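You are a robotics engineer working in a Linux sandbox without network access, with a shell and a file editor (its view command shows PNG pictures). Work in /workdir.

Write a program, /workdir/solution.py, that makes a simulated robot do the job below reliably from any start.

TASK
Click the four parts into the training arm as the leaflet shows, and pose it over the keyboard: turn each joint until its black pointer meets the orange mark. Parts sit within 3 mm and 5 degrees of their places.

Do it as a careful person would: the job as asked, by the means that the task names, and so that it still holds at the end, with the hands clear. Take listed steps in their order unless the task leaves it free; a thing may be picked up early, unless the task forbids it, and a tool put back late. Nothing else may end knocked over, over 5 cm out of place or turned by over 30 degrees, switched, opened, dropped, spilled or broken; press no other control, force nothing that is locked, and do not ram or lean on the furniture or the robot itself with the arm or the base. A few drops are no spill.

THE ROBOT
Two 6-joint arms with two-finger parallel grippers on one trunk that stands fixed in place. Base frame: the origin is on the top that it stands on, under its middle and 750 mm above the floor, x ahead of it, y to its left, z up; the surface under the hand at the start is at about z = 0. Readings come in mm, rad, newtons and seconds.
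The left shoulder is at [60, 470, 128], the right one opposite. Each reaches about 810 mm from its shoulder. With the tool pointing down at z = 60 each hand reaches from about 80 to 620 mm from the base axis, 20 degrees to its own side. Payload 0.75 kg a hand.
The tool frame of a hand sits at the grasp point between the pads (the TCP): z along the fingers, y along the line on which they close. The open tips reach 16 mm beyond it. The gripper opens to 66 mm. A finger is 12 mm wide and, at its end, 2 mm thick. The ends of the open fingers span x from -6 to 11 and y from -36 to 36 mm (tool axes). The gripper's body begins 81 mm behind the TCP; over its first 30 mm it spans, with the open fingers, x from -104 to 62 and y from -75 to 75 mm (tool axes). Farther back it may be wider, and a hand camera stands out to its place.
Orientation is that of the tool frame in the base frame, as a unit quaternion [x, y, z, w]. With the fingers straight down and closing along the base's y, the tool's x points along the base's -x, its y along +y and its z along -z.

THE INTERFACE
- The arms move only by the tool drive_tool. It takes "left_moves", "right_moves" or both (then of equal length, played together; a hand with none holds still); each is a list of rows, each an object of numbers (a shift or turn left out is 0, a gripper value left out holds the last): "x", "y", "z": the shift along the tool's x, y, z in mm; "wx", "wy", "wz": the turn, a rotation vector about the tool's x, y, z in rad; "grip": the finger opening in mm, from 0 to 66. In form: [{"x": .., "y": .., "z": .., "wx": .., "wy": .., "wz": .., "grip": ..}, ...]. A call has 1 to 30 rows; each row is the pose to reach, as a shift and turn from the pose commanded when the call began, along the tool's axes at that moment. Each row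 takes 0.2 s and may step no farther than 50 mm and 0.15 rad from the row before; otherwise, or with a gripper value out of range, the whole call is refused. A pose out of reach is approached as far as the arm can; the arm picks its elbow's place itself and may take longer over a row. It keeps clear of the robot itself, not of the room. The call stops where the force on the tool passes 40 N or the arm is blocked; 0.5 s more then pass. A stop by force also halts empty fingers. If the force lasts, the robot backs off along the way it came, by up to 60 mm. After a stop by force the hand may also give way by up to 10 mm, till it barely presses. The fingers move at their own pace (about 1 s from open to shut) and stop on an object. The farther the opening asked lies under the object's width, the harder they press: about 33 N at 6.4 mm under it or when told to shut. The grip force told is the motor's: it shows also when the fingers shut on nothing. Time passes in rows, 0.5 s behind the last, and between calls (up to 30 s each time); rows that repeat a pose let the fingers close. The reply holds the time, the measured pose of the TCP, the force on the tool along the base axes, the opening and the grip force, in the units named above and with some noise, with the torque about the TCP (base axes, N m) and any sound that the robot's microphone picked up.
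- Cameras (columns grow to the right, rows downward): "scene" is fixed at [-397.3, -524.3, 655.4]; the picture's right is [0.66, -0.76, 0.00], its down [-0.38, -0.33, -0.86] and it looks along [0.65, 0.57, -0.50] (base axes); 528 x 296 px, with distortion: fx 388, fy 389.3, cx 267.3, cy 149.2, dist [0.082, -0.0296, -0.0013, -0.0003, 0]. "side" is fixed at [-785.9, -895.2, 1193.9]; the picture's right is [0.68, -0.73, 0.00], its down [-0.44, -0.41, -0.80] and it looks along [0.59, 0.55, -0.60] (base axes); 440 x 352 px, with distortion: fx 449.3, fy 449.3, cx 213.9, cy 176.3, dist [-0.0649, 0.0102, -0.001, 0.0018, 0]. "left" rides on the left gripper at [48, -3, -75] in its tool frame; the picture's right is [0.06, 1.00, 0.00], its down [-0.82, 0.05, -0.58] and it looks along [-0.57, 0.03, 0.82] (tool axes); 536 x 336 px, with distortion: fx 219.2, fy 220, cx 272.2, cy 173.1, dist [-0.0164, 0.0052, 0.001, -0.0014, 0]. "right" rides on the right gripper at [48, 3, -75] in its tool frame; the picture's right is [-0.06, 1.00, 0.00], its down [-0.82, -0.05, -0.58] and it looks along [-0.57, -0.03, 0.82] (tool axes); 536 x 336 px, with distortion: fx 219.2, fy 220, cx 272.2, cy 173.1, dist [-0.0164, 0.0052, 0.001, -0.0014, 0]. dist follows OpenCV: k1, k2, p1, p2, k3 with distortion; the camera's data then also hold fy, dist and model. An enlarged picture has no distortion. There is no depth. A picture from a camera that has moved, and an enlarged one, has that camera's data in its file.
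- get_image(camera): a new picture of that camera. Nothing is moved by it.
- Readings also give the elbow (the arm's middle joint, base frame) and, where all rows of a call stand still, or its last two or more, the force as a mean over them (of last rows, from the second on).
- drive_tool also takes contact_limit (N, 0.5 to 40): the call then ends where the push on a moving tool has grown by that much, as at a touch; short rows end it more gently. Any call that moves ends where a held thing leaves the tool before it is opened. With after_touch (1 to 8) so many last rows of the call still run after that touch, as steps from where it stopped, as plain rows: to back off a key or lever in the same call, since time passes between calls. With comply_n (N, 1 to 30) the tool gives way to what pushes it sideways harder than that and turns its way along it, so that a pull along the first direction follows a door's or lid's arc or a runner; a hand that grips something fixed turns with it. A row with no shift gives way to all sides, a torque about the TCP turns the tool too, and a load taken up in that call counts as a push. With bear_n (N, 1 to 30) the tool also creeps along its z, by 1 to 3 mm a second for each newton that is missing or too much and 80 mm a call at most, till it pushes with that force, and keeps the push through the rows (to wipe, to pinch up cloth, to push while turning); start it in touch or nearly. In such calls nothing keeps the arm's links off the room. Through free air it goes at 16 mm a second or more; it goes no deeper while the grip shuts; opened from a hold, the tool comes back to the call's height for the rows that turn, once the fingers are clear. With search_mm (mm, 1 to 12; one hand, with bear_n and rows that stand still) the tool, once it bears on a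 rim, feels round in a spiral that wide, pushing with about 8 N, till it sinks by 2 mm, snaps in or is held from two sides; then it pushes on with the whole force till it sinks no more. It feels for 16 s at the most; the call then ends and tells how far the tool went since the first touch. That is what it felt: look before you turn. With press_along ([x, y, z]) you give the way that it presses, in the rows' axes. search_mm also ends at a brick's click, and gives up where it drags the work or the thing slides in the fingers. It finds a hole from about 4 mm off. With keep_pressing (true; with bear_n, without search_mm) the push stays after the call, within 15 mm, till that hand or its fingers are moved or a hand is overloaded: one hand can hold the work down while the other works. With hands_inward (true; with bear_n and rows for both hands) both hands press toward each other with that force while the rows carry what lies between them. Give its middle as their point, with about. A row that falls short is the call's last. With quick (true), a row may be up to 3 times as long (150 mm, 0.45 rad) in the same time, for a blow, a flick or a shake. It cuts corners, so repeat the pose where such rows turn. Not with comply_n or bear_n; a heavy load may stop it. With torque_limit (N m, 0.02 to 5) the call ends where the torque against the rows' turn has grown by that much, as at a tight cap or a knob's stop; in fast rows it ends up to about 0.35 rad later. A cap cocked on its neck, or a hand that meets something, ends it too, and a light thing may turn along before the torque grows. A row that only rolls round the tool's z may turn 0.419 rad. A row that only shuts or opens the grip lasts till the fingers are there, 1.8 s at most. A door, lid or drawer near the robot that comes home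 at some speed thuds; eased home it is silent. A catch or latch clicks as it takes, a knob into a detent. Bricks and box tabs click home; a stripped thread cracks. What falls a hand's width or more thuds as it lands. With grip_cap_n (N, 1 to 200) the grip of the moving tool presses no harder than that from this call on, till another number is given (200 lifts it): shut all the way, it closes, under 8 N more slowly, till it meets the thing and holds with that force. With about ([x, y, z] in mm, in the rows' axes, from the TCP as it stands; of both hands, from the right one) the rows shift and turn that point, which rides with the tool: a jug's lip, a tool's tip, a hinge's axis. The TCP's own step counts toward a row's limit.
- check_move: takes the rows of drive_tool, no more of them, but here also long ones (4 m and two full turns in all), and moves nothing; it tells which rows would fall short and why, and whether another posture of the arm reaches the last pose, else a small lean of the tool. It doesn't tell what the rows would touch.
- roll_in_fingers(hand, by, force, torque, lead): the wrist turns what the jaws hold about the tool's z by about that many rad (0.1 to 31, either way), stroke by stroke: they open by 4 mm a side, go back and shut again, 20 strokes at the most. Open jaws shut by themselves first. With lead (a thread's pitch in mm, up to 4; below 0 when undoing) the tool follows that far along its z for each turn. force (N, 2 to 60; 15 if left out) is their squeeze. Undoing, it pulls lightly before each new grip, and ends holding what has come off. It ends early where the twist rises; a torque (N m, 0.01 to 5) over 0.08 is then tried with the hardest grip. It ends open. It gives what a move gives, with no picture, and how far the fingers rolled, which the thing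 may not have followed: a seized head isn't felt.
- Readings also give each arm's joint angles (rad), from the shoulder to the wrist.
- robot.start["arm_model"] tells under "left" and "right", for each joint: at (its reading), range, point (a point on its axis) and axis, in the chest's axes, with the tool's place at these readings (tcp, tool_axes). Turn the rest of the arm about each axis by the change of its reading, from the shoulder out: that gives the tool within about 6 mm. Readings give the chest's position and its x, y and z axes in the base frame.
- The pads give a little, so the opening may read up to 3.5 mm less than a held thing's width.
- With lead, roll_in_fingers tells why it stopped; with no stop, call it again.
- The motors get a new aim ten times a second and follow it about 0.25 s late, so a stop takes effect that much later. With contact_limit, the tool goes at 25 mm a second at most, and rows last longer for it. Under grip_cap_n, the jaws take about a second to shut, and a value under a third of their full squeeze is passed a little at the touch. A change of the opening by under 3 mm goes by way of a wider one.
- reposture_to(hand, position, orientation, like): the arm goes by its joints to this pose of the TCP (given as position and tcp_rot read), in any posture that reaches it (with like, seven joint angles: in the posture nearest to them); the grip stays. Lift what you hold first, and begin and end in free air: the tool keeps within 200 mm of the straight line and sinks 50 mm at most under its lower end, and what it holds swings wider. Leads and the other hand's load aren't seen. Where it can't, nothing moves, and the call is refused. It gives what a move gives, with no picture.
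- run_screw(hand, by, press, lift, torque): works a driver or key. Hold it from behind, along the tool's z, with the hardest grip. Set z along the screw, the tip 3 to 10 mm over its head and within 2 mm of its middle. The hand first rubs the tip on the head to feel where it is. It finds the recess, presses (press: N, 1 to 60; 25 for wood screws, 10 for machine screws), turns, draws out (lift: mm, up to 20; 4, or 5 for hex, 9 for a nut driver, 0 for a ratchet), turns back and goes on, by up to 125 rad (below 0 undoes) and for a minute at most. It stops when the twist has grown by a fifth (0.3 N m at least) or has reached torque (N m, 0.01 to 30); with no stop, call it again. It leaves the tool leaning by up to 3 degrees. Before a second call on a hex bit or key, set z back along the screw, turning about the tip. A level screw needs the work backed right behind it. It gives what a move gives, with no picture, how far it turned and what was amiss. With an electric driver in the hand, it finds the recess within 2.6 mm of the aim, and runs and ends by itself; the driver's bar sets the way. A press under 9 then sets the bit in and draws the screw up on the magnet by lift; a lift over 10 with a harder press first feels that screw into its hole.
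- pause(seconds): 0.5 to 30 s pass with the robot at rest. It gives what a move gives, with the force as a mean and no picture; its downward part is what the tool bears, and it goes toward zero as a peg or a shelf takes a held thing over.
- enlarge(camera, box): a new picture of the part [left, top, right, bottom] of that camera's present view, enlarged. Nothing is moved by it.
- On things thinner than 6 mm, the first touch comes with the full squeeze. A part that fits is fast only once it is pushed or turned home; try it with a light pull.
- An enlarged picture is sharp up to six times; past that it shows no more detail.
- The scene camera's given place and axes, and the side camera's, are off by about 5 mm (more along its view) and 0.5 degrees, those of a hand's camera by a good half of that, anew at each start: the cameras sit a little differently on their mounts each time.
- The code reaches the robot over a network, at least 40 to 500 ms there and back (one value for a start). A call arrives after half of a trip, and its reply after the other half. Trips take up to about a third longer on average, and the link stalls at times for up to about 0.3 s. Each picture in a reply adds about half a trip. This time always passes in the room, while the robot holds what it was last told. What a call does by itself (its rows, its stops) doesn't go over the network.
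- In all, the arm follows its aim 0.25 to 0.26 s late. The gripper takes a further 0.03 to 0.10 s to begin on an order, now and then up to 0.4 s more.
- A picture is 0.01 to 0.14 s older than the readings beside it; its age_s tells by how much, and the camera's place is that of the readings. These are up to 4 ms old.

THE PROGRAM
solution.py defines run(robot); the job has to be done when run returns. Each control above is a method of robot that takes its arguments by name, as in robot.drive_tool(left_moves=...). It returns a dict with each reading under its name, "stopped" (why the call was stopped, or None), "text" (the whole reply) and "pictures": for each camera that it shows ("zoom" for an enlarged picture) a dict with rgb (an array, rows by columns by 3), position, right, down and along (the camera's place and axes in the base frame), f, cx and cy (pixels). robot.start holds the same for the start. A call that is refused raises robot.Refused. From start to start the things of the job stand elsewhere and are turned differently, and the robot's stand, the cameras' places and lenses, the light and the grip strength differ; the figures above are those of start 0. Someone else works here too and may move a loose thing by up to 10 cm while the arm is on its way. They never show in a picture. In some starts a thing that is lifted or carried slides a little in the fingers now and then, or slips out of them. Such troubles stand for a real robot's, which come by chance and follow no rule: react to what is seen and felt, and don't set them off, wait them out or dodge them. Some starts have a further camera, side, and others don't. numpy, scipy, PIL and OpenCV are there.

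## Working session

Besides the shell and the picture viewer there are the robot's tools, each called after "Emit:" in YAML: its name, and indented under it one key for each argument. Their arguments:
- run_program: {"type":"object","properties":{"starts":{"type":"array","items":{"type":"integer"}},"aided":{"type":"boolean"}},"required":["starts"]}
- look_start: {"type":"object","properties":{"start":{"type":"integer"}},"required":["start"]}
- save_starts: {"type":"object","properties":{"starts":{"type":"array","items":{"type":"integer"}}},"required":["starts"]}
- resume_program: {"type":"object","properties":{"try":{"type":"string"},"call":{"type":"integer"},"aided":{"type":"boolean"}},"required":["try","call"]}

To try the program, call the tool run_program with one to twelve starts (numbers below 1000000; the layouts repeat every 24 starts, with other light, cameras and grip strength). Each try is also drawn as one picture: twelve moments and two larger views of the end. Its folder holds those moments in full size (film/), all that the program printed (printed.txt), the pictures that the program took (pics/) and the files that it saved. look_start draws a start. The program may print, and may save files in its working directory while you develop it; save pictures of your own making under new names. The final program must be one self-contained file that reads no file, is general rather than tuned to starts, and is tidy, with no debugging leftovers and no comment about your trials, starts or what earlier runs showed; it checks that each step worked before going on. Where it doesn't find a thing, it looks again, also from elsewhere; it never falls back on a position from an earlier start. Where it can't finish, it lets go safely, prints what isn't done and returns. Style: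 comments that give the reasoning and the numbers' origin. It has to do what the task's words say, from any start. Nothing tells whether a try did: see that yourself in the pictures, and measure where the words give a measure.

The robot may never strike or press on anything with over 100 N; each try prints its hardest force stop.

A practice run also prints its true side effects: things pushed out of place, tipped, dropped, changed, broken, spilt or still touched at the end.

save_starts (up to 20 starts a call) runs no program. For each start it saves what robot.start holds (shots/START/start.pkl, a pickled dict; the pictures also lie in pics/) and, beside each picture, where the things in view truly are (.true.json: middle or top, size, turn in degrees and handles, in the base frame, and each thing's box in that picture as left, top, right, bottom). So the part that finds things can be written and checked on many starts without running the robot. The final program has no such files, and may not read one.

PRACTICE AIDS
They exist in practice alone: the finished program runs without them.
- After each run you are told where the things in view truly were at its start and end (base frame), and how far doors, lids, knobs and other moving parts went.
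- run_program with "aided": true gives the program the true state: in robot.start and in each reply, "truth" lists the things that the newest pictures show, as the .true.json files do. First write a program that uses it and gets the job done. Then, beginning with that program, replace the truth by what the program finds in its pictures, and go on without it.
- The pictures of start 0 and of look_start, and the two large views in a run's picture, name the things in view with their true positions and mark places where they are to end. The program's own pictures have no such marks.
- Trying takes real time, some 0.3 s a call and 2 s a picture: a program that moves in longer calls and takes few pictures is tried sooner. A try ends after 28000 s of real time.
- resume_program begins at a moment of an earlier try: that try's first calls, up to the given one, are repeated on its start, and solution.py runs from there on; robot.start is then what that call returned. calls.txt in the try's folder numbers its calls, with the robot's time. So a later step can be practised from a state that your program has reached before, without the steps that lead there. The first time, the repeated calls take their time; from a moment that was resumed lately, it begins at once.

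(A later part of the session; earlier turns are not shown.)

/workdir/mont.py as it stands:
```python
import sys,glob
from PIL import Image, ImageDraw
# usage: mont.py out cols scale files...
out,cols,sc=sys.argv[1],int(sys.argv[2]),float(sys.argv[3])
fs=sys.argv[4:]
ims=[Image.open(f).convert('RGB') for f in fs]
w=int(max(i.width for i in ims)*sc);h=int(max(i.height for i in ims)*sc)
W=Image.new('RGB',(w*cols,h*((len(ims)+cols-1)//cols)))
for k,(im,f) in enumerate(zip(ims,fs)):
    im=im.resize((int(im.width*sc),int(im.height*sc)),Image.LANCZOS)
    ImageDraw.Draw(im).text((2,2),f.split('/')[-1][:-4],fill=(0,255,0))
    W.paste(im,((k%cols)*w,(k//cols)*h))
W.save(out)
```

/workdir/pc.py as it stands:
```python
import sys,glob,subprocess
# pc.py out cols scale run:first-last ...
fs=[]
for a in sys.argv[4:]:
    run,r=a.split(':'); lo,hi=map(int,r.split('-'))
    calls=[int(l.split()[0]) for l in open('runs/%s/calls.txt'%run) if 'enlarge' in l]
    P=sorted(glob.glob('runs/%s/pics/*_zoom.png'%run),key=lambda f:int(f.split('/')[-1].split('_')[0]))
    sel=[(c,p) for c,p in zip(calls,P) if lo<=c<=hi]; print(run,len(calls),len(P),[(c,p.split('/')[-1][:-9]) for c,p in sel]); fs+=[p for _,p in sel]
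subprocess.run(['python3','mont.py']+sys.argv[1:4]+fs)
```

View /workdir/v/a.png

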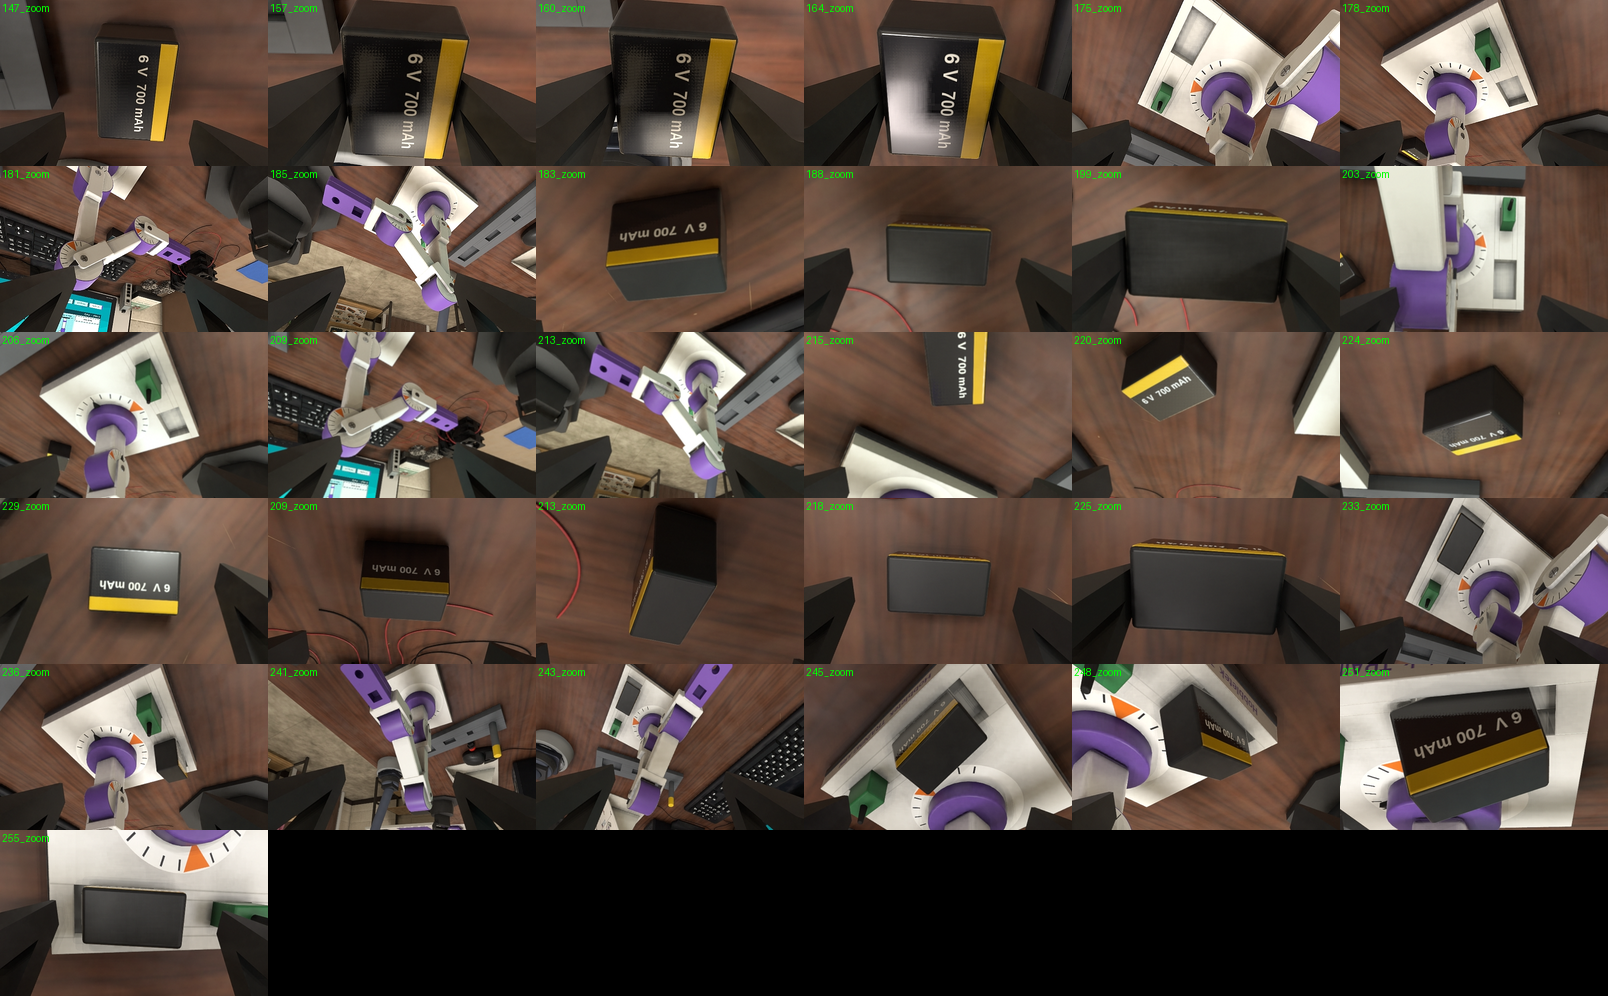

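Emit:
run_program:
  starts: [3024,3025,3026,3027,3028,3029,3030,3031,3032,3033,3034,3035]
  aided: false

```text
start 3024: the program ran to its end; ended at 682 s after 364 calls; force stops 0; side effects: none; picture: runs/072_start3024/film.png
truly, at the start (base frame, mm): battery pack middle [152.0, -51.0, 18.0], turned -7.0 degrees; radio receiver middle [282.0, 144.0, 25.0], turned 177.0 degrees; signal lamp middle [366.0, 90.0, 16.0], turned 40.0 degrees; stylus middle [307.0, 53.0, 63.0], turned 2.0 degrees; training arm shoulder middle [192.0, 210.0, 196.0], turned to 0.0 degrees (shut -30.0, open 75.0); training arm elbow middle [192.0, 274.0, 166.0], turned to 45.0 degrees (shut -75.0, open 45.0); usb stick middle [372.0, -192.0, 154.0], turned -177.0 degrees; computer power button middle [387.0, -197.0, 317.0], slid to -0.0 (shut 0.0, open 1.0); eject button middle [388.0, -222.0, 255.0], slid to -0.0 (shut 0.0, open 1.0); training arm wrist middle [192.0, 348.0, 145.0], turned to -45.0 degrees (shut -75.0, open 75.0); left mouse button middle [322.0, -44.0, 23.0], slid to -0.0 (shut 0.0, open 1.0); scroll wheel middle [325.0, -59.0, 22.0], turned to -0.0 degrees (shut 0.0, open 360.0); right mouse button middle [318.0, -73.0, 23.0], slid to -0.0 (shut 0.0, open 1.0); mouse middle [295.0, -55.0, 18.0], turned -98.0 degrees; training arm turret middle [192.0, 210.0, 68.0], turned to 90.0 degrees (shut -45.0, open 135.0); disc tray middle [451.0, -214.0, 262.0], slid to 0.0 (shut 0.0, open 130.0)
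truly, at the end (base frame, mm): battery pack middle [120.0, 246.0, 33.0], turned 90.0 degrees; radio receiver middle [120.0, 168.0, 39.0], turned 90.0 degrees; signal lamp middle [465.0, 283.0, 146.0], turned 15.0 degrees; stylus middle [492.0, 290.0, 123.0], turned 116.0 degrees; training arm leaflet middle [265.0, -285.0, 115.0], turned -90.0 degrees; usb stick middle [372.0, -192.0, 154.0], turned -177.0 degrees; training arm shoulder middle [273.0, 232.0, 147.0], turned to 60.4 degrees (shut -30.0, open 75.0); blank disc middle [275.0, -550.0, 10.0], turned -90.0 degrees; disc holder middle [275.0, -550.0, 10.0], turned -90.0 degrees; training arm elbow middle [385.0, 262.0, 139.0], turned to -44.5 degrees (shut -75.0, open 45.0); training arm wrist middle [464.0, 283.0, 130.0], turned to -14.9 degrees (shut -75.0, open 75.0); twenty-four volt fan middle [425.0, -480.0, 13.0], turned -71.0 degrees; twenty-four volt fan rotor middle [425.0, -480.0, 11.0], turned to -0.0 degrees (shut 0.0, open 360.0); insulating tape middle [265.0, -655.0, 10.0], turned -90.0 degrees; training arm turret middle [192.0, 210.0, 68.0], turned to 15.0 degrees (shut -45.0, open 135.0); fan lead middle [285.0, 512.0, 20.0]
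truly, parts that move: training arm shoulder turns from -30 (shut) to 75 (open) degrees: 0 at the start, 0 to 60.4 on the way, 60.4 at the end; training arm elbow turns from -75 (shut) to 45 (open) degrees: 45 at the start, -44.9 to 45 on the way, -44.5 at the end; computer power button slides from 0 (shut) to 1 (open) mm: -0 at the start, -0 to -0 on the way, -0 at the end; eject button slides from 0 (shut) to 1 (open) mm: -0 at the start, -0 to -0 on the way, -0 at the end; training arm wrist turns from -75 (shut) to 75 (open) degrees: -45 at the start, -45.2 to -14.9 on the way, -14.9 at the end; left mouse button slides from 0 (shut) to 1 (open) mm: -0 at the start, -0 to -0 on the way, -0 at the end; scroll wheel turns from 0 (shut) to 360 (open) degrees: -0 at the start, -0 to -0 on the way, -0 at the end; right mouse button slides from 0 (shut) to 1 (open) mm: -0 at the start, -0 to -0 on the way, -0 at the end
Done.

start 3025: the program ran to its end; ended at 715 s after 401 calls; force stops 0; side effects: none; picture: runs/072_start3025/film.png
truly, at the start (base frame, mm): battery pack middle [85.0, 19.0, 18.0], turned 80.0 degrees; radio receiver middle [311.0, 175.0, 25.0], turned 167.0 degrees; signal lamp middle [261.0, 154.0, 16.0], turned -104.0 degrees; stylus middle [306.0, 90.0, 63.0], turned 1.0 degrees; training arm wrist middle [192.0, 398.0, 132.0], turned to -37.0 degrees (shut -75.0, open 75.0); training arm elbow middle [192.0, 326.0, 163.0], turned to 45.0 degrees (shut -75.0, open 45.0); twenty-four volt fan middle [425.0, -430.0, 13.0], turned -71.0 degrees; twenty-four volt fan rotor middle [425.0, -430.0, 11.0], turned to -0.0 degrees (shut 0.0, open 360.0); fan lead middle [328.0, 538.0, 19.0]; fan lead middle [285.0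, 562.0, 20.0]; twelve volt fan middle [398.0, -560.0, 13.0], turned -94.0 degrees; twelve volt fan rotor middle [398.0, -560.0, 11.0], turned to -0.0 degrees (shut 0.0, open 360.0); fan lead middle [375.0, 549.0, 15.0]; fan lead middle [324.0, 556.0, 6.0]; cooling fan middle [322.0, 658.0, 63.0], turned -91.0 degrees; top fan rotor middle [322.0, 658.0, 61.0], turned to -0.0 degrees (shut 0.0, open 360.0)
truly, at the end (base frame, mm): battery pack middle [120.0, 296.0, 32.0], turned -91.0 degrees; radio receiver middle [120.0, 218.0, 39.0], turned 90.0 degrees; signal lamp middle [465.0, 332.0, 146.0], turned -165.0 degrees; stylus middle [492.0, 339.0, 123.0], turned -72.0 degrees; training arm wrist middle [464.0, 332.0, 130.0], turned to -14.9 degrees (shut -75.0, open 75.0); training arm elbow middle [385.0, 311.0, 139.0], turned to -44.6 degrees (shut -75.0, open 45.0); twenty-four volt fan middle [425.0, -430.0, 13.0], turned -71.0 degrees; twenty-four volt fan rotor middle [425.0, -430.0, 11.0], turned to -0.0 degrees (shut 0.0, open 360.0); twelve volt fan middle [398.0, -560.0, 13.0], turned -94.0 degrees; twelve volt fan rotor middle [398.0, -560.0, 11.0], turned to -0.0 degrees (shut 0.0, open 360.0); usb stick middle [330.0, -391.0, 8.0], turned -22.0 degrees; training arm shoulder middle [273.0, 281.0, 147.0], turned to 60.5 degrees (shut -30.0, open 75.0); blank disc middle [275.0, -500.0, 10.0], turned -90.0 degrees; disc holder middle [275.0, -500.0, 10.0], turned -90.0 degrees; twelve volt fan plug middle [517.0, -546.0, 5.0], turned -94.0 degrees; left alt key middle [461.0, 406.0, 20.0], slid to -0.0 (shut 0.0, open 4.0)
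truly, parts that move: training arm wrist turns from -75 (shut) to 75 (open) degrees: -37 at the start, -37.1 to -14.9 on the way, -14.9 at the end; training arm elbow turns from -75 (shut) to 45 (open) degrees: 45 at the start, -45 to 45 on the way, -44.6 at the end; twenty-four volt fan rotor turns from 0 (shut) to 360 (open) degrees: -0 at the start, -0 to -0 on the way, -0 at the end; twelve volt fan rotor turns from 0 (shut) to 360 (open) degrees: -0 at the start, -0 to -0 on the way, -0 at the end; top fan rotor turns from 0 (shut) to 360 (open) degrees: -0 at the start, -0 to -0 on the way, -0 at the end; training arm shoulder turns from -30 (shut) to 75 (open) degrees: 2.5 at the start, 2.3 to 60.7 on the way, 60.5 at the end; training arm turret turns from -45 (shut) to 135 (open) degrees: 90.2 at the start, 15 to 90.7 on the way, 15 at the end; right control key slides from 0 (shut) to 4 (open) mm: -0 at the start, -0 to -0 on the way, -0 at the end
Done.

start 3026: the simulator could not run this start; take another

start 3027: the program ran to its end; ended at 1005 s after 481 calls; force stops 0; side effects: none; picture: runs/072_start3027/film.png
truly, at the start (base frame, mm): battery pack middle [154.0, -9.0, 25.0], turned 2.0 degrees; radio receiver middle [321.0, 142.0, 25.0], turned 67.0 degrees; signal lamp middle [203.0, -105.0, 16.0], turned -101.0 degrees; stylus middle [336.0, -2.0, 63.0], turned 2.0 degrees; training arm elbow middle [192.0, 224.0, 166.0], turned to 45.0 degrees (shut -75.0, open 45.0); training arm shoulder middle [192.0, 160.0, 196.0], turned to 0.0 degrees (shut -30.0, open 75.0); training arm wrist middle [192.0, 298.0, 145.0], turned to -45.0 degrees (shut -75.0, open 75.0); usb stick middle [372.0, -241.0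, 154.0], turned -178.0 degrees; left mouse button middle [322.0, -94.0, 23.0], slid to -0.0 (shut 0.0, open 1.0); scroll wheel middle [325.0, -109.0, 22.0], turned to -0.0 degrees (shut 0.0, open 360.0); right mouse button middle [318.0, -123.0, 23.0], slid to -0.0 (shut 0.0, open 1.0); mouse middle [295.0, -105.0, 18.0], turned -98.0 degrees; disc tray middle [451.0, -264.0, 262.0], slid to 0.0 (shut 0.0, open 130.0); keypad point key middle [469.0, -29.0, 20.0], slid to -0.0 (shut 0.0, open 4.0); keypad enter key middle [479.0, -48.0, 21.0], slid to -0.0 (shut 0.0, open 4.0); arm kit rack middle [236.0, -6.0, 40.0], turned 2.0 degrees
truly, at the end (base frame, mm): battery pack middle [120.0, 196.0, 32.0], turned -90.0 degrees; radio receiver middle [120.0, 118.0, 39.0], turned -90.0 degrees; signal lamp middle [465.0, 234.0, 145.0], turned -165.0 degrees; stylus middle [492.0, 241.0, 122.0], turned 24.0 degrees; training arm leaflet middle [265.0, -335.0, 115.0], turned -90.0 degrees; eject button middle [388.0, -272.0, 255.0], slid to -0.0 (shut 0.0, open 1.0); usb stick middle [372.0, -241.0, 154.0], turned -178.0 degrees; disc tray middle [451.0, -264.0, 262.0], slid to 0.0 (shut 0.0, open 130.0); training arm shoulder middle [273.0, 182.0, 147.0], turned to 60.7 degrees (shut -30.0, open 75.0); training arm elbow middle [385.0, 212.0, 139.0], turned to -44.6 degrees (shut -75.0, open 45.0); blank disc middle [275.0, -600.0, 10.0], turned -90.0 degrees; disc holder middle [275.0, -600.0, 10.0], turned -90.0 degrees; training arm wrist middle [464.0, 234.0, 129.0], turned to -14.8 degrees (shut -75.0, open 75.0); training arm turret middle [192.0, 160.0, 68.0], turned to 15.2 degrees (shut -45.0, open 135.0); right mouse button middle [318.0, -123.0, 23.0], slid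 to -0.0 (shut 0.0, open 1.0); fan lead middle [285.0, 462.0, 20.0]
truly, parts that move: training arm elbow turns from -75 (shut) to 45 (open) degrees: 45 at the start, -45.2 to 45 on the way, -44.6 at the end; training arm shoulder turns from -30 (shut) to 75 (open) degrees: 0 at the start, 0 to 60.8 on the way, 60.7 at the end; training arm wrist turns from -75 (shut) to 75 (open) degrees: -45 at the start, -45.6 to -14.7 on the way, -14.8 at the end; left mouse button slides from 0 (shut) to 1 (open) mm: -0 at the start, -0 to -0 on the way, -0 at the end; scroll wheel turns from 0 (shut) to 360 (open) degrees: -0 at the start, -0 to -0 on the way, -0 at the end; right mouse button slides from 0 (shut) to 1 (open) mm: -0 at the start, -0 to -0 on the way, -0 at the end; disc tray slides from 0 (shut) to 130 (open) mm: 0 at the start, 0 to 0 on the way, 0 at the end; keypad point key slides from 0 (shut) to 4 (open) mm: -0 at the start, -0 to -0 on the way, -0 at the end
Done.

start 3028: the program ran to its end; ended at 772 s after 438 calls; force stops 0; side effects: none; picture: runs/072_start3028/film.png
truly, at the start (base frame, mm): battery pack middle [191.0, -65.0, 18.0], turned -166.0 degrees; radio receiver middle [386.0, 176.0, 25.0], turned -140.0 degrees; signal lamp middle [279.0, 171.0, 16.0], turned -91.0 degrees; stylus middle [326.0, 38.0, 63.0], turned -4.0 degrees; left mouse button middle [322.0, -44.0, 23.0], slid to -0.0 (shut 0.0, open 1.0); space key middle [462.0, 290.0, 20.0], slid to -0.0 (shut 0.0, open 4.0); left alt key middle [461.0, 356.0, 20.0], slid to -0.0 (shut 0.0, open 4.0); letter v key middle [481.0, 311.0, 22.0], slid to -0.0 (shut 0.0, open 4.0); letter c key middle [481.0, 331.0, 22.0], slid to -0.0 (shut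 0.0, open 4.0); training arm elbow middle [192.0, 274.0, 166.0], turned to 45.0 degrees (shut -75.0, open 45.0); scroll wheel middle [325.0, -59.0, 22.0], turned to -0.0 degrees (shut 0.0, open 360.0); letter b key middle [481.0, 292.0, 22.0], slid to -0.0 (shut 0.0, open 4.0); letter x key middle [480.0, 350.0, 22.0], slid to -0.0 (shut 0.0, open 4.0); left system key middle [460.0, 380.0, 20.0], slid to -0.0 (shut 0.0, open 4.0); mouse middle [295.0, -55.0, 18.0], turned -98.0 degrees; right mouse button middle [318.0, -73.0, 23.0], slid to -0.0 (shut 0.0, open 1.0)
truly, at the end (base frame, mm): battery pack middle [120.0, 246.0, 32.0], turned -90.0 degrees; radio receiver middle [120.0, 168.0, 39.0], turned -90.0 degrees; signal lamp middle [466.0, 282.0, 145.0], turned -166.0 degrees; stylus middle [492.0, 289.0, 122.0], turned 26.0 degrees; training arm leaflet middle [265.0, -285.0, 115.0], turned -90.0 degrees; eject button middle [388.0, -222.0, 255.0], slid to -0.0 (shut 0.0, open 1.0); computer power button middle [387.0, -197.0, 317.0], slid to -0.0 (shut 0.0, open 1.0); usb stick middle [278.0, -421.0, 8.0], turned -114.0 degrees; training arm shoulder middle [273.0, 231.0, 147.0], turned to 60.7 degrees (shut -30.0, open 75.0); usb stick middle [330.0, -441.0, 8.0], turned -22.0 degrees; disc tray middle [451.0, -214.0, 262.0], slid to 0.0 (shut 0.0, open 130.0); blank disc middle [275.0, -550.0, 10.0], turned -90.0 degrees; disc holder middle [275.0, -550.0, 10.0], turned -90.0 degrees; training arm elbow middle [385.0, 261.0, 139.0], turned to -44.6 degrees (shut -75.0, open 45.0); training arm wrist middle [465.0, 282.0, 129.0], turned to -14.9 degrees (shut -75.0, open 75.0); twenty-four volt fan middle [425.0, -480.0, 13.0], turned -71.0 degrees
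truly, parts that move: left mouse button slides from 0 (shut) to 1 (open) mm: -0 at the start, -0 to -0 on the way, -0 at the end; space key slides from 0 (shut) to 4 (open) mm: -0 at the start, -0 to -0 on the way, -0 at the end; left alt key slides from 0 (shut) to 4 (open) mm: -0 at the start, -0 to -0 on the way, -0 at the end; letter v key slides from 0 (shut) to 4 (open) mm: -0 at the start, -0 to -0 on the way, -0 at the end; letter c key slides from 0 (shut) to 4 (open) mm: -0 at the start, -0 to -0 on the way, -0 at the end; training arm elbow turns from -75 (shut) to 45 (open) degrees: 45 at the start, -44.7 to 45 on the way, -44.6 at the end; scroll wheel turns from 0 (shut) to 360 (open) degrees: -0 at the start, -0 to -0 on the way, -0 at the end; letter b key slides from 0 (shut) to 4 (open) mm: -0 at the start, -0 to -0 on the way, -0 at the end
Done.

start 3029: the program ran to its end; ended at 798 s after 437 calls; force stops 0; side effects: none; picture: runs/072_start3029/film.png
truly, at the start (base frame, mm): battery pack middle [158.0, 72.0, 25.0], turned -5.0 degrees; radio receiver middle [198.0, -23.0, 25.0], turned 128.0 degrees; signal lamp middle [389.0, -41.0, 16.0], turned 128.0 degrees; stylus middle [340.0, 57.0, 63.0], turned -5.0 degrees; usb stick middle [372.0, -192.0, 154.0], turned -177.0 degrees; training arm shoulder middle [192.0, 210.0, 196.0], turned to 0.0 degrees (shut -30.0, open 75.0); training arm elbow middle [192.0, 274.0, 166.0], turned to 45.0 degrees (shut -75.0, open 45.0); disc tray middle [451.0, -214.0, 262.0], slid to 0.0 (shut 0.0, open 130.0); right mouse button middle [318.0, -73.0, 23.0], slid to -0.0 (shut 0.0, open 1.0); scroll wheel middle [325.0, -59.0, 22.0], turned to -0.0 degrees (shut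 0.0, open 360.0); left mouse button middle [322.0, -44.0, 23.0], slid to -0.0 (shut 0.0, open 1.0); mouse middle [295.0, -55.0, 18.0], turned -98.0 degrees; training arm turret middle [192.0, 210.0, 68.0], turned to 90.0 degrees (shut -45.0, open 135.0); training arm wrist middle [192.0, 348.0, 145.0], turned to -45.0 degrees (shut -75.0, open 75.0); right alt key middle [464.0, 223.0, 20.0], slid to -0.0 (shut 0.0, open 4.0); right system key middle [465.0, 199.0, 20.0], slid to -0.0 (shut 0.0, open 4.0)
truly, at the end (base frame, mm): battery pack middle [120.0, 246.0, 32.0], turned -90.0 degrees; radio receiver middle [120.0, 168.0, 39.0], turned -90.0 degrees; signal lamp middle [465.0, 284.0, 146.0], turned -75.0 degrees; stylus middle [491.0, 291.0, 123.0], turned -157.0 degrees; training arm wrist middle [464.0, 284.0, 130.0], turned to -15.0 degrees (shut -75.0, open 75.0); training arm elbow middle [385.0, 262.0, 140.0], turned to -44.4 degrees (shut -75.0, open 45.0); training arm shoulder middle [273.0, 232.0, 148.0], turned to 60.4 degrees (shut -30.0, open 75.0); training arm leaflet middle [265.0, -285.0, 115.0], turned -90.0 degrees; left alt key middle [461.0, 356.0, 20.0], slid to -0.0 (shut 0.0, open 4.0); letter z key middle [480.0, 369.0, 22.0], slid to -0.0 (shut 0.0, open 4.0); left system key middle [460.0, 380.0, 20.0], slid to -0.0 (shut 0.0, open 4.0); letter c key middle [481.0, 331.0, 22.0], slid to -0.0 (shut 0.0, open 4.0); letter d key middle [499.0, 340.0, 23.0], slid to -0.0 (shut 0.0, open 4.0); letter v key middle [481.0, 311.0, 22.0], slid to -0.0 (shut 0.0, open 4.0); left shift key middle [479.0, 400.0, 22.0], slid to -0.0 (shut 0.0, open 4.0); letter f key middle [500.0, 321.0, 23.0], slid to -0.0 (shut 0.0, open 4.0)
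truly, parts that move: training arm shoulder turns from -30 (shut) to 75 (open) degrees: 0 at the start, 0 to 60.4 on the way, 60.4 at the end; training arm elbow turns from -75 (shut) to 45 (open) degrees: 45 at the start, -44.8 to 45 on the way, -44.4 at the end; disc tray slides from 0 (shut) to 130 (open) mm: 0 at the start, 0 to 0 on the way, 0 at the end; right mouse button slides from 0 (shut) to 1 (open) mm: -0 at the start, -0 to -0 on the way, -0 at the end; scroll wheel turns from 0 (shut) to 360 (open) degrees: -0 at the start, -0 to -0 on the way, -0 at the end; left mouse button slides from 0 (shut) to 1 (open) mm: -0 at the start, -0 to -0 on the way, -0 at the end; training arm turret turns from -45 (shut) to 135 (open) degrees: 90 at the start, 15 to 90 on the way, 15.2 at the end; training arm wrist turns from -75 (shut) to 75 (open) degrees: -45 at the start, -45.1 to -15 on the way, -15 at the end
Done.

start 3030: the program ran to its end; ended at 761 s after 390 calls; force stops 0; side effects: none; picture: runs/072_start3030/film.png
truly, at the start (base frame, mm): battery pack middle [114.0, -48.0, 18.0], turned -50.0 degrees; radio receiver middle [386.0, 34.0, 25.0], turned -119.0 degrees; signal lamp middle [335.0, 118.0, 16.0], turned -100.0 degrees; stylus middle [320.0, 43.0, 63.0], turned -1.0 degrees; training arm shoulder middle [192.0, 210.0, 196.0], turned to 0.0 degrees (shut -30.0, open 75.0); usb stick middle [372.0, -192.0, 154.0], turned -177.0 degrees; training arm elbow middle [192.0, 274.0, 166.0], turned to 45.0 degrees (shut -75.0, open 45.0); training arm wrist middle [192.0, 348.0, 145.0], turned to -45.0 degrees (shut -75.0, open 75.0); left mouse button middle [322.0, -44.0, 23.0], slid to -0.0 (shut 0.0, open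 1.0); scroll wheel middle [325.0, -59.0, 22.0], turned to -0.0 degrees (shut 0.0, open 360.0); right mouse button middle [318.0, -73.0, 23.0], slid to -0.0 (shut 0.0, open 1.0); disc tray middle [451.0, -214.0, 262.0], slid to 0.0 (shut 0.0, open 130.0); mouse middle [295.0, -55.0, 18.0], turned -98.0 degrees; keypad point key middle [469.0, 21.0, 20.0], slid to -0.0 (shut 0.0, open 4.0); keypad enter key middle [479.0, 2.0, 21.0], slid to -0.0 (shut 0.0, open 4.0); training arm turret middle [192.0, 210.0, 68.0], turned to 90.0 degrees (shut -45.0, open 135.0)
truly, at the end (base frame, mm): battery pack middle [120.0, 246.0, 32.0], turned 90.0 degrees; radio receiver middle [120.0, 168.0, 39.0], turned 91.0 degrees; signal lamp middle [465.0, 284.0, 146.0], turned -165.0 degrees; stylus middle [492.0, 291.0, 123.0], turned 6.0 degrees; training arm wrist middle [464.0, 283.0, 130.0], turned to -14.9 degrees (shut -75.0, open 75.0); training arm elbow middle [385.0, 262.0, 139.0], turned to -44.6 degrees (shut -75.0, open 45.0); training arm shoulder middle [273.0, 232.0, 147.0], turned to 60.5 degrees (shut -30.0, open 75.0); training arm leaflet middle [265.0, -285.0, 115.0], turned -90.0 degrees; left alt key middle [461.0, 356.0, 20.0], slid to -0.0 (shut 0.0, open 4.0); letter x key middle [480.0, 350.0, 22.0], slid to -0.0 (shut 0.0, open 4.0); letter c key middle [481.0, 331.0, 22.0], slid to -0.0 (shut 0.0, open 4.0); letter z key middle [480.0, 369.0, 22.0], slid to -0.0 (shut 0.0, open 4.0); left system key middle [460.0, 380.0, 20.0], slid to -0.0 (shut 0.0, open 4.0); letter d key middle [499.0, 340.0, 23.0], slid to -0.0 (shut 0.0, open 4.0); letter s key middle [499.0, 360.0, 23.0], slid to -0.0 (shut 0.0, open 4.0); letter v key middle [481.0, 311.0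, 22.0], slid to -0.0 (shut 0.0, open 4.0)
truly, parts that move: training arm shoulder turns from -30 (shut) to 75 (open) degrees: 0 at the start, 0 to 60.5 on the way, 60.5 at the end; training arm elbow turns from -75 (shut) to 45 (open) degrees: 45 at the start, -44.9 to 45 on the way, -44.6 at the end; training arm wrist turns from -75 (shut) to 75 (open) degrees: -45 at the start, -45.3 to -14.9 on the way, -14.9 at the end; left mouse button slides from 0 (shut) to 1 (open) mm: -0 at the start, -0 to -0 on the way, -0 at the end; scroll wheel turns from 0 (shut) to 360 (open) degrees: -0 at the start, -0 to -0 on the way, -0 at the end; right mouse button slides from 0 (shut) to 1 (open) mm: -0 at the start, -0 to -0 on the way, -0 at the end; disc tray slides from 0 (shut) to 130 (open) mm: 0 at the start, 0 to 0 on the way, 0 at the end; keypad point key slides from 0 (shut) to 4 (open) mm: -0 at the start, -0 to -0 on the way, -0 at the end
Done.

start 3031: the program ran to its end; ended at 724 s after 418 calls; force stops 0; side effects: none; picture: runs/072_start3031/film.png
truly, at the start (base frame, mm): battery pack middle [92.0, 23.0, 18.0], turned -26.0 degrees; radio receiver middle [348.0, 179.0, 25.0], turned -24.0 degrees; signal lamp middle [385.0, 72.0, 16.0], turned -36.0 degrees; stylus middle [330.0, 105.0, 63.0], turned 0.0 degrees; training arm elbow middle [192.0, 326.0, 163.0], turned to 45.0 degrees (shut -75.0, open 45.0); training arm shoulder middle [192.0, 264.0, 196.0], turned to 2.5 degrees (shut -30.0, open 75.0); training arm wrist middle [192.0, 399.0, 133.0], turned to -38.5 degrees (shut -75.0, open 75.0); training arm turret middle [192.0, 260.0, 68.0], turned to 90.1 degrees (shut -45.0, open 135.0); twenty-four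 volt fan middle [425.0, -430.0, 13.0], turned -71.0 degrees; twenty-four volt fan rotor middle [425.0, -430.0, 11.0], turned to -0.0 degrees (shut 0.0, open 360.0); twelve volt fan middle [398.0, -560.0, 13.0], turned -94.0 degrees; twelve volt fan rotor middle [398.0, -560.0, 11.0], turned to -0.0 degrees (shut 0.0, open 360.0); usb stick middle [330.0, -391.0, 8.0], turned -22.0 degrees; blank disc middle [275.0, -500.0, 10.0], turned -90.0 degrees; disc holder middle [275.0, -500.0, 10.0], turned -90.0 degrees; twelve volt fan plug middle [517.0, -546.0, 5.0], turned -94.0 degrees
truly, at the end (base frame, mm): battery pack middle [120.0, 296.0, 32.0], turned 90.0 degrees; radio receiver middle [120.0, 218.0, 39.0], turned -91.0 degrees; signal lamp middle [466.0, 333.0, 143.0], turned 14.0 degrees; stylus middle [492.0, 340.0, 120.0], turned 114.0 degrees; twenty-four volt fan middle [425.0, -430.0, 13.0], turned -71.0 degrees; twenty-four volt fan rotor middle [425.0, -430.0, 11.0], turned to -0.0 degrees (shut 0.0, open 360.0); twelve volt fan middle [398.0, -560.0, 13.0], turned -94.0 degrees; twelve volt fan rotor middle [398.0, -560.0, 11.0], turned to -0.0 degrees (shut 0.0, open 360.0); usb stick middle [330.0, -391.0, 8.0], turned -22.0 degrees; blank disc middle [275.0, -500.0, 10.0], turned -90.0 degrees; disc holder middle [275.0, -500.0, 10.0], turned -90.0 degrees; twelve volt fan plug middle [517.0, -546.0, 5.0], turned -94.0 degrees; twenty-four volt fan lead middle [533.0, -416.0, 3.0]; disc tray middle [451.0, -164.0, 262.0], slid to 0.0 (shut 0.0, open 130.0); marker pen middle [505.0, -345.0, 9.0], turned 14.0 degrees; twelve volt fan lead middle [503.0, -589.0, 3.0]
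truly, parts that move: training arm elbow turns from -75 (shut) to 45 (open) degrees: 45 at the start, -45 to 45 on the way, -44.5 at the end; training arm shoulder turns from -30 (shut) to 75 (open) degrees: 2.5 at the start, 1.8 to 60.8 on the way, 60.6 at the end; training arm wrist turns from -75 (shut) to 75 (open) degrees: -38.5 at the start, -44.9 to -14.9 on the way, -14.9 at the end; training arm turret turns from -45 (shut) to 135 (open) degrees: 90.1 at the start, 14.6 to 90.1 on the way, 14.9 at the end; twenty-four volt fan rotor turns from 0 (shut) to 360 (open) degrees: -0 at the start, -0 to -0 on the way, -0 at the end; twelve volt fan rotor turns from 0 (shut) to 360 (open) degrees: -0 at the start, -0 to -0 on the way, -0 at the end; disc tray slides from 0 (shut) to 130 (open) mm: 0 at the start, 0 to 0 on the way, 0 at the end; left mouse button slides from 0 (shut) to 1 (open) mm: -0 at the start, -0 to -0 on the way, -0 at the end
Done.

start 3032: the simulator could not run this start; take another

start 3033: the program ran to its end; ended at 836 s after 412 calls; force stops 0; side effects: none; picture: runs/072_start3033/film.png
truly, at the start (base frame, mm): battery pack middle [57.0, 116.0, 18.0], turned -76.0 degrees; radio receiver middle [293.0, 245.0, 25.0], turned -126.0 degrees; signal lamp middle [350.0, 245.0, 16.0], turned -1.0 degrees; stylus middle [334.0, 122.0, 63.0], turned -2.0 degrees; training arm wrist middle [192.0, 399.0, 134.0], turned to -39.2 degrees (shut -75.0, open 75.0); training arm elbow middle [192.0, 326.0, 163.0], turned to 45.0 degrees (shut -75.0, open 45.0); twenty-four volt fan middle [425.0, -430.0, 13.0], turned -71.0 degrees; twenty-four volt fan rotor middle [425.0, -430.0, 11.0], turned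 to -0.0 degrees (shut 0.0, open 360.0); fan lead middle [328.0, 538.0, 19.0]; twelve volt fan middle [398.0, -560.0, 13.0], turned -94.0 degrees; twelve volt fan rotor middle [398.0, -560.0, 11.0], turned to -0.0 degrees (shut 0.0, open 360.0); training arm shoulder middle [192.0, 264.0, 196.0], turned to 2.5 degrees (shut -30.0, open 75.0); fan lead middle [375.0, 549.0, 15.0]; fan lead middle [285.0, 562.0, 20.0]; usb stick middle [330.0, -391.0, 8.0], turned -22.0 degrees; fan lead middle [324.0, 556.0, 6.0]
truly, at the end (base frame, mm): battery pack middle [120.0, 296.0, 32.0], turned 89.0 degrees; radio receiver middle [120.0, 218.0, 39.0], turned 90.0 degrees; signal lamp middle [465.0, 333.0, 141.0], turned 16.0 degrees; stylus middle [491.0, 340.0, 118.0], turned -153.0 degrees; training arm wrist middle [463.0, 333.0, 126.0], turned to -14.8 degrees (shut -75.0, open 75.0); training arm elbow middle [385.0, 311.0, 137.0], turned to -43.4 degrees (shut -75.0, open 45.0); twenty-four volt fan middle [425.0, -430.0, 13.0], turned -71.0 degrees; twenty-four volt fan rotor middle [425.0, -430.0, 11.0], turned to -0.0 degrees (shut 0.0, open 360.0); twelve volt fan middle [398.0, -560.0, 13.0], turned -94.0 degrees; twelve volt fan rotor middle [398.0, -560.0, 11.0], turned to -0.0 degrees (shut 0.0, open 360.0); training arm shoulder middle [273.0, 281.0, 147.0], turned to 60.7 degrees (shut -30.0, open 75.0); usb stick middle [330.0, -391.0, 8.0], turned -22.0 degrees; blank disc middle [275.0, -500.0, 10.0], turned -90.0 degrees; disc holder middle [275.0, -500.0, 10.0], turned -90.0 degrees; twelve volt fan plug middle [517.0, -546.0, 5.0], turned -94.0 degrees; left alt key middle [461.0, 406.0, 20.0], slid to -0.0 (shut 0.0, open 4.0)
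truly, parts that move: training arm wrist turns from -75 (shut) to 75 (open) degrees: -39.2 at the start, -45 to -14.8 on the way, -14.8 at the end; training arm elbow turns from -75 (shut) to 45 (open) degrees: 45 at the start, -44.8 to 45 on the way, -43.4 at the end; twenty-four volt fan rotor turns from 0 (shut) to 360 (open) degrees: -0 at the start, -0 to -0 on the way, -0 at the end; twelve volt fan rotor turns from 0 (shut) to 360 (open) degrees: -0 at the start, -0 to -0 on the way, -0 at the end; training arm shoulder turns from -30 (shut) to 75 (open) degrees: 2.5 at the start, 2.3 to 60.7 on the way, 60.7 at the end; training arm turret turns from -45 (shut) to 135 (open) degrees: 90.2 at the start, 14.9 to 90.2 on the way, 15.2 at the end; left mouse button slides from 0 (shut) to 1 (open) mm: -0 at the start, -0 to -0 on the way, -0 at the end; right control key slides from 0 (shut) to 4 (open) mm: -0 at the start, -0 to -0 on the way, -0 at the end
Done.

start 3034: the program ran to its end; ended at 825 s after 417 calls; force stops 0; side effects: none; picture: runs/072_start3034/film.png
truly, at the start (base frame, mm): battery pack middle [67.0, -70.0, 18.0], turned 112.0 degrees; radio receiver middle [303.0, 183.0, 25.0], turned 33.0 degrees; signal lamp middle [383.0, 19.0, 16.0], turned 159.0 degrees; stylus middle [297.0, 51.0, 63.0], turned 4.0 degrees; left mouse button middle [322.0, -44.0, 23.0], slid to -0.0 (shut 0.0, open 1.0); scroll wheel middle [325.0, -59.0, 22.0], turned to -0.0 degrees (shut 0.0, open 360.0); right mouse button middle [318.0, -73.0, 23.0], slid to -0.0 (shut 0.0, open 1.0); mouse middle [295.0, -55.0, 18.0], turned -98.0 degrees; usb stick middle [372.0, -192.0, 154.0], turned -177.0 degrees; arm kit rack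 middle [198.0, 44.0, 40.0], turned 4.0 degrees; training arm shoulder middle [192.0, 210.0, 196.0], turned to 0.0 degrees (shut -30.0, open 75.0); left control key middle [460.0, 406.0, 20.0], slid to -0.0 (shut 0.0, open 4.0); left shift key middle [479.0, 400.0, 22.0], slid to -0.0 (shut 0.0, open 4.0); left system key middle [460.0, 380.0, 20.0], slid to -0.0 (shut 0.0, open 4.0); caps lock key middle [498.0, 405.0, 23.0], slid to -0.0 (shut 0.0, open 4.0); letter z key middle [480.0, 369.0, 22.0], slid to -0.0 (shut 0.0, open 4.0)
truly, at the end (base frame, mm): battery pack middle [120.0, 246.0, 32.0], turned -90.0 degrees; radio receiver middle [120.0, 168.0, 39.0], turned -91.0 degrees; signal lamp middle [465.0, 283.0, 146.0], turned -164.0 degrees; stylus middle [492.0, 290.0, 123.0], turned 25.0 degrees; training arm wrist middle [464.0, 283.0, 130.0], turned to -15.0 degrees (shut -75.0, open 75.0); training arm elbow middle [385.0, 262.0, 139.0], turned to -44.7 degrees (shut -75.0, open 45.0); training arm shoulder middle [273.0, 232.0, 147.0], turned to 60.5 degrees (shut -30.0, open 75.0); training arm leaflet middle [265.0, -285.0, 115.0], turned -90.0 degrees; left alt key middle [461.0, 356.0, 20.0], slid to -0.0 (shut 0.0, open 4.0); letter x key middle [480.0, 350.0, 22.0], slid to -0.0 (shut 0.0, open 4.0); letter c key middle [480.0, 331.0, 22.0], slid to -0.0 (shut 0.0, open 4.0); letter z key middle [480.0, 369.0, 22.0], slid to -0.0 (shut 0.0, open 4.0); left system key middle [460.0, 380.0, 20.0], slid to -0.0 (shut 0.0, open 4.0); letter d key middle [499.0, 341.0, 23.0], slid to -0.0 (shut 0.0, open 4.0); monitor screen middle [697.0, 251.0, 215.0], turned to 10.4 degrees (shut -5.0, open 22.0); letter s key middle [499.0, 360.0, 23.0], slid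 to -0.0 (shut 0.0, open 4.0)
truly, parts that move: left mouse button slides from 0 (shut) to 1 (open) mm: -0 at the start, -0 to -0 on the way, -0 at the end; scroll wheel turns from 0 (shut) to 360 (open) degrees: -0 at the start, -0 to -0 on the way, -0 at the end; right mouse button slides from 0 (shut) to 1 (open) mm: -0 at the start, -0 to -0 on the way, -0 at the end; training arm shoulder turns from -30 (shut) to 75 (open) degrees: 0 at the start, 0 to 60.8 on the way, 60.5 at the end; left control key slides from 0 (shut) to 4 (open) mm: -0 at the start, -0 to -0 on the way, -0 at the end; left shift key slides from 0 (shut) to 4 (open) mm: -0 at the start, -0 to -0 on the way, -0 at the end; left system key slides from 0 (shut) to 4 (open) mm: -0 at the start, -0 to -0 on the way, -0 at the end; caps lock key slides from 0 (shut) to 4 (open) mm: -0 at the start, -0 to -0 on the way, -0 at the end
Done.

start 3035: the program ran to its end; ended at 1042 s after 478 calls; force stops 0; side effects: none; picture: runs/072_start3035/film.png
truly, at the start (base frame, mm): battery pack middle [145.0, 52.0, 25.0], turned 2.0 degrees; radio receiver middle [204.0, -57.0, 25.0], turned 159.0 degrees; signal lamp middle [288.0, 222.0, 16.0], turned 69.0 degrees; stylus middle [327.0, 58.0, 63.0], turned 2.0 degrees; training arm elbow middle [192.0, 274.0, 166.0], turned to 45.0 degrees (shut -75.0, open 45.0); training arm wrist middle [192.0, 348.0, 145.0], turned to -45.0 degrees (shut -75.0, open 75.0); training arm shoulder middle [192.0, 210.0, 196.0], turned to 0.0 degrees (shut -30.0, open 75.0); left mouse button middle [322.0, -44.0, 23.0], slid to -0.0 (shut 0.0, open 1.0); usb stick middle [372.0, -192.0, 154.0], turned -177.0 degrees; scroll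 wheel middle [325.0, -59.0, 22.0], turned to -0.0 degrees (shut 0.0, open 360.0); right mouse button middle [318.0, -73.0, 23.0], slid to -0.0 (shut 0.0, open 1.0); mouse middle [295.0, -55.0, 18.0], turned -98.0 degrees; arm kit rack middle [227.0, 55.0, 40.0], turned 2.0 degrees; training arm turret middle [192.0, 210.0, 68.0], turned to 90.0 degrees (shut -45.0, open 135.0); disc tray middle [451.0, -214.0, 262.0], slid to 0.0 (shut 0.0, open 130.0); keypad point key middle [469.0, 21.0, 20.0], slid to -0.0 (shut 0.0, open 4.0)
truly, at the end (base frame, mm): battery pack middle [119.0, 246.0, 33.0], turned 90.0 degrees; radio receiver middle [120.0, 168.0, 39.0], turned -90.0 degrees; signal lamp middle [465.0, 283.0, 147.0], turned 105.0 degrees; stylus middle [492.0, 291.0, 125.0], turned 5.0 degrees; training arm leaflet middle [261.0, -281.0, 115.0], turned -88.0 degrees; usb stick middle [372.0, -192.0, 154.0], turned -177.0 degrees; training arm shoulder middle [273.0, 232.0, 148.0], turned to 60.3 degrees (shut -30.0, open 75.0); usb stick middle [332.0, -438.0, 8.0], turned -20.0 degrees; blank disc middle [275.0, -550.0, 10.0], turned -90.0 degrees; disc tray middle [451.0, -214.0, 262.0], slid to 0.0 (shut 0.0, open 130.0); disc holder middle [275.0, -550.0, 10.0], turned -90.0 degrees; training arm elbow middle [385.0, 262.0, 140.0], turned to -44.6 degrees (shut -75.0, open 45.0); training arm wrist middle [464.0, 283.0, 131.0], turned to -15.1 degrees (shut -75.0, open 75.0); twenty-four volt fan middle [425.0, -480.0, 13.0], turned -71.0 degrees; twenty-four volt fan rotor middle [425.0, -480.0, 11.0], turned to -0.0 degrees (shut 0.0, open 360.0); insulating tape middle [265.0, -655.0, 10.0], turned -90.0 degrees
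truly, parts that move: training arm elbow turns from -75 (shut) to 45 (open) degrees: 45 at the start, -44.9 to 45 on the way, -44.6 at the end; training arm wrist turns from -75 (shut) to 75 (open) degrees: -45 at the start, -45.3 to -15.1 on the way, -15.1 at the end; training arm shoulder turns from -30 (shut) to 75 (open) degrees: 0 at the start, 0 to 60.3 on the way, 60.3 at the end; left mouse button slides from 0 (shut) to 1 (open) mm: -0 at the start, -0 to -0 on the way, -0 at the end; scroll wheel turns from 0 (shut) to 360 (open) degrees: -0 at the start, -0 to -0 on the way, -0 at the end; right mouse button slides from 0 (shut) to 1 (open) mm: -0 at the start, -0 to -0 on the way, -0 at the end; training arm turret turns from -45 (shut) to 135 (open) degrees: 90 at the start, 15 to 90.8 on the way, 15.2 at the end; disc tray slides from 0 (shut) to 130 (open) mm: 0 at the start, 0 to 0 on the way, 0 at the end
Done.
```

```bash
cd /workdir && for d in runs/072_start30*; do echo $d $(grep pause $d/calls.txt | tr '\n' ';'); done; cmp solution.py final_070.py && cmp solution.py runs/072_start3035/solution.py && echo same; python3 pc.py v/b.png 3 .8 072_start3033:396-412 072_start3035:466-478
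```

```text
runs/072_start3024
runs/072_start3025
runs/072_start3027
runs/072_start3028
runs/072_start3029
runs/072_start3030
runs/072_start3031
runs/072_start3033
runs/072_start3034
runs/072_start3035 148 362.0 s pause;
same
072_start3033 91 91 [(404, '455'), (407, '458'), (409, '460'), (412, '463')]
072_start3035 103 103 [(470, '524'), (473, '527'), (476, '530'), (478, '532')]
```

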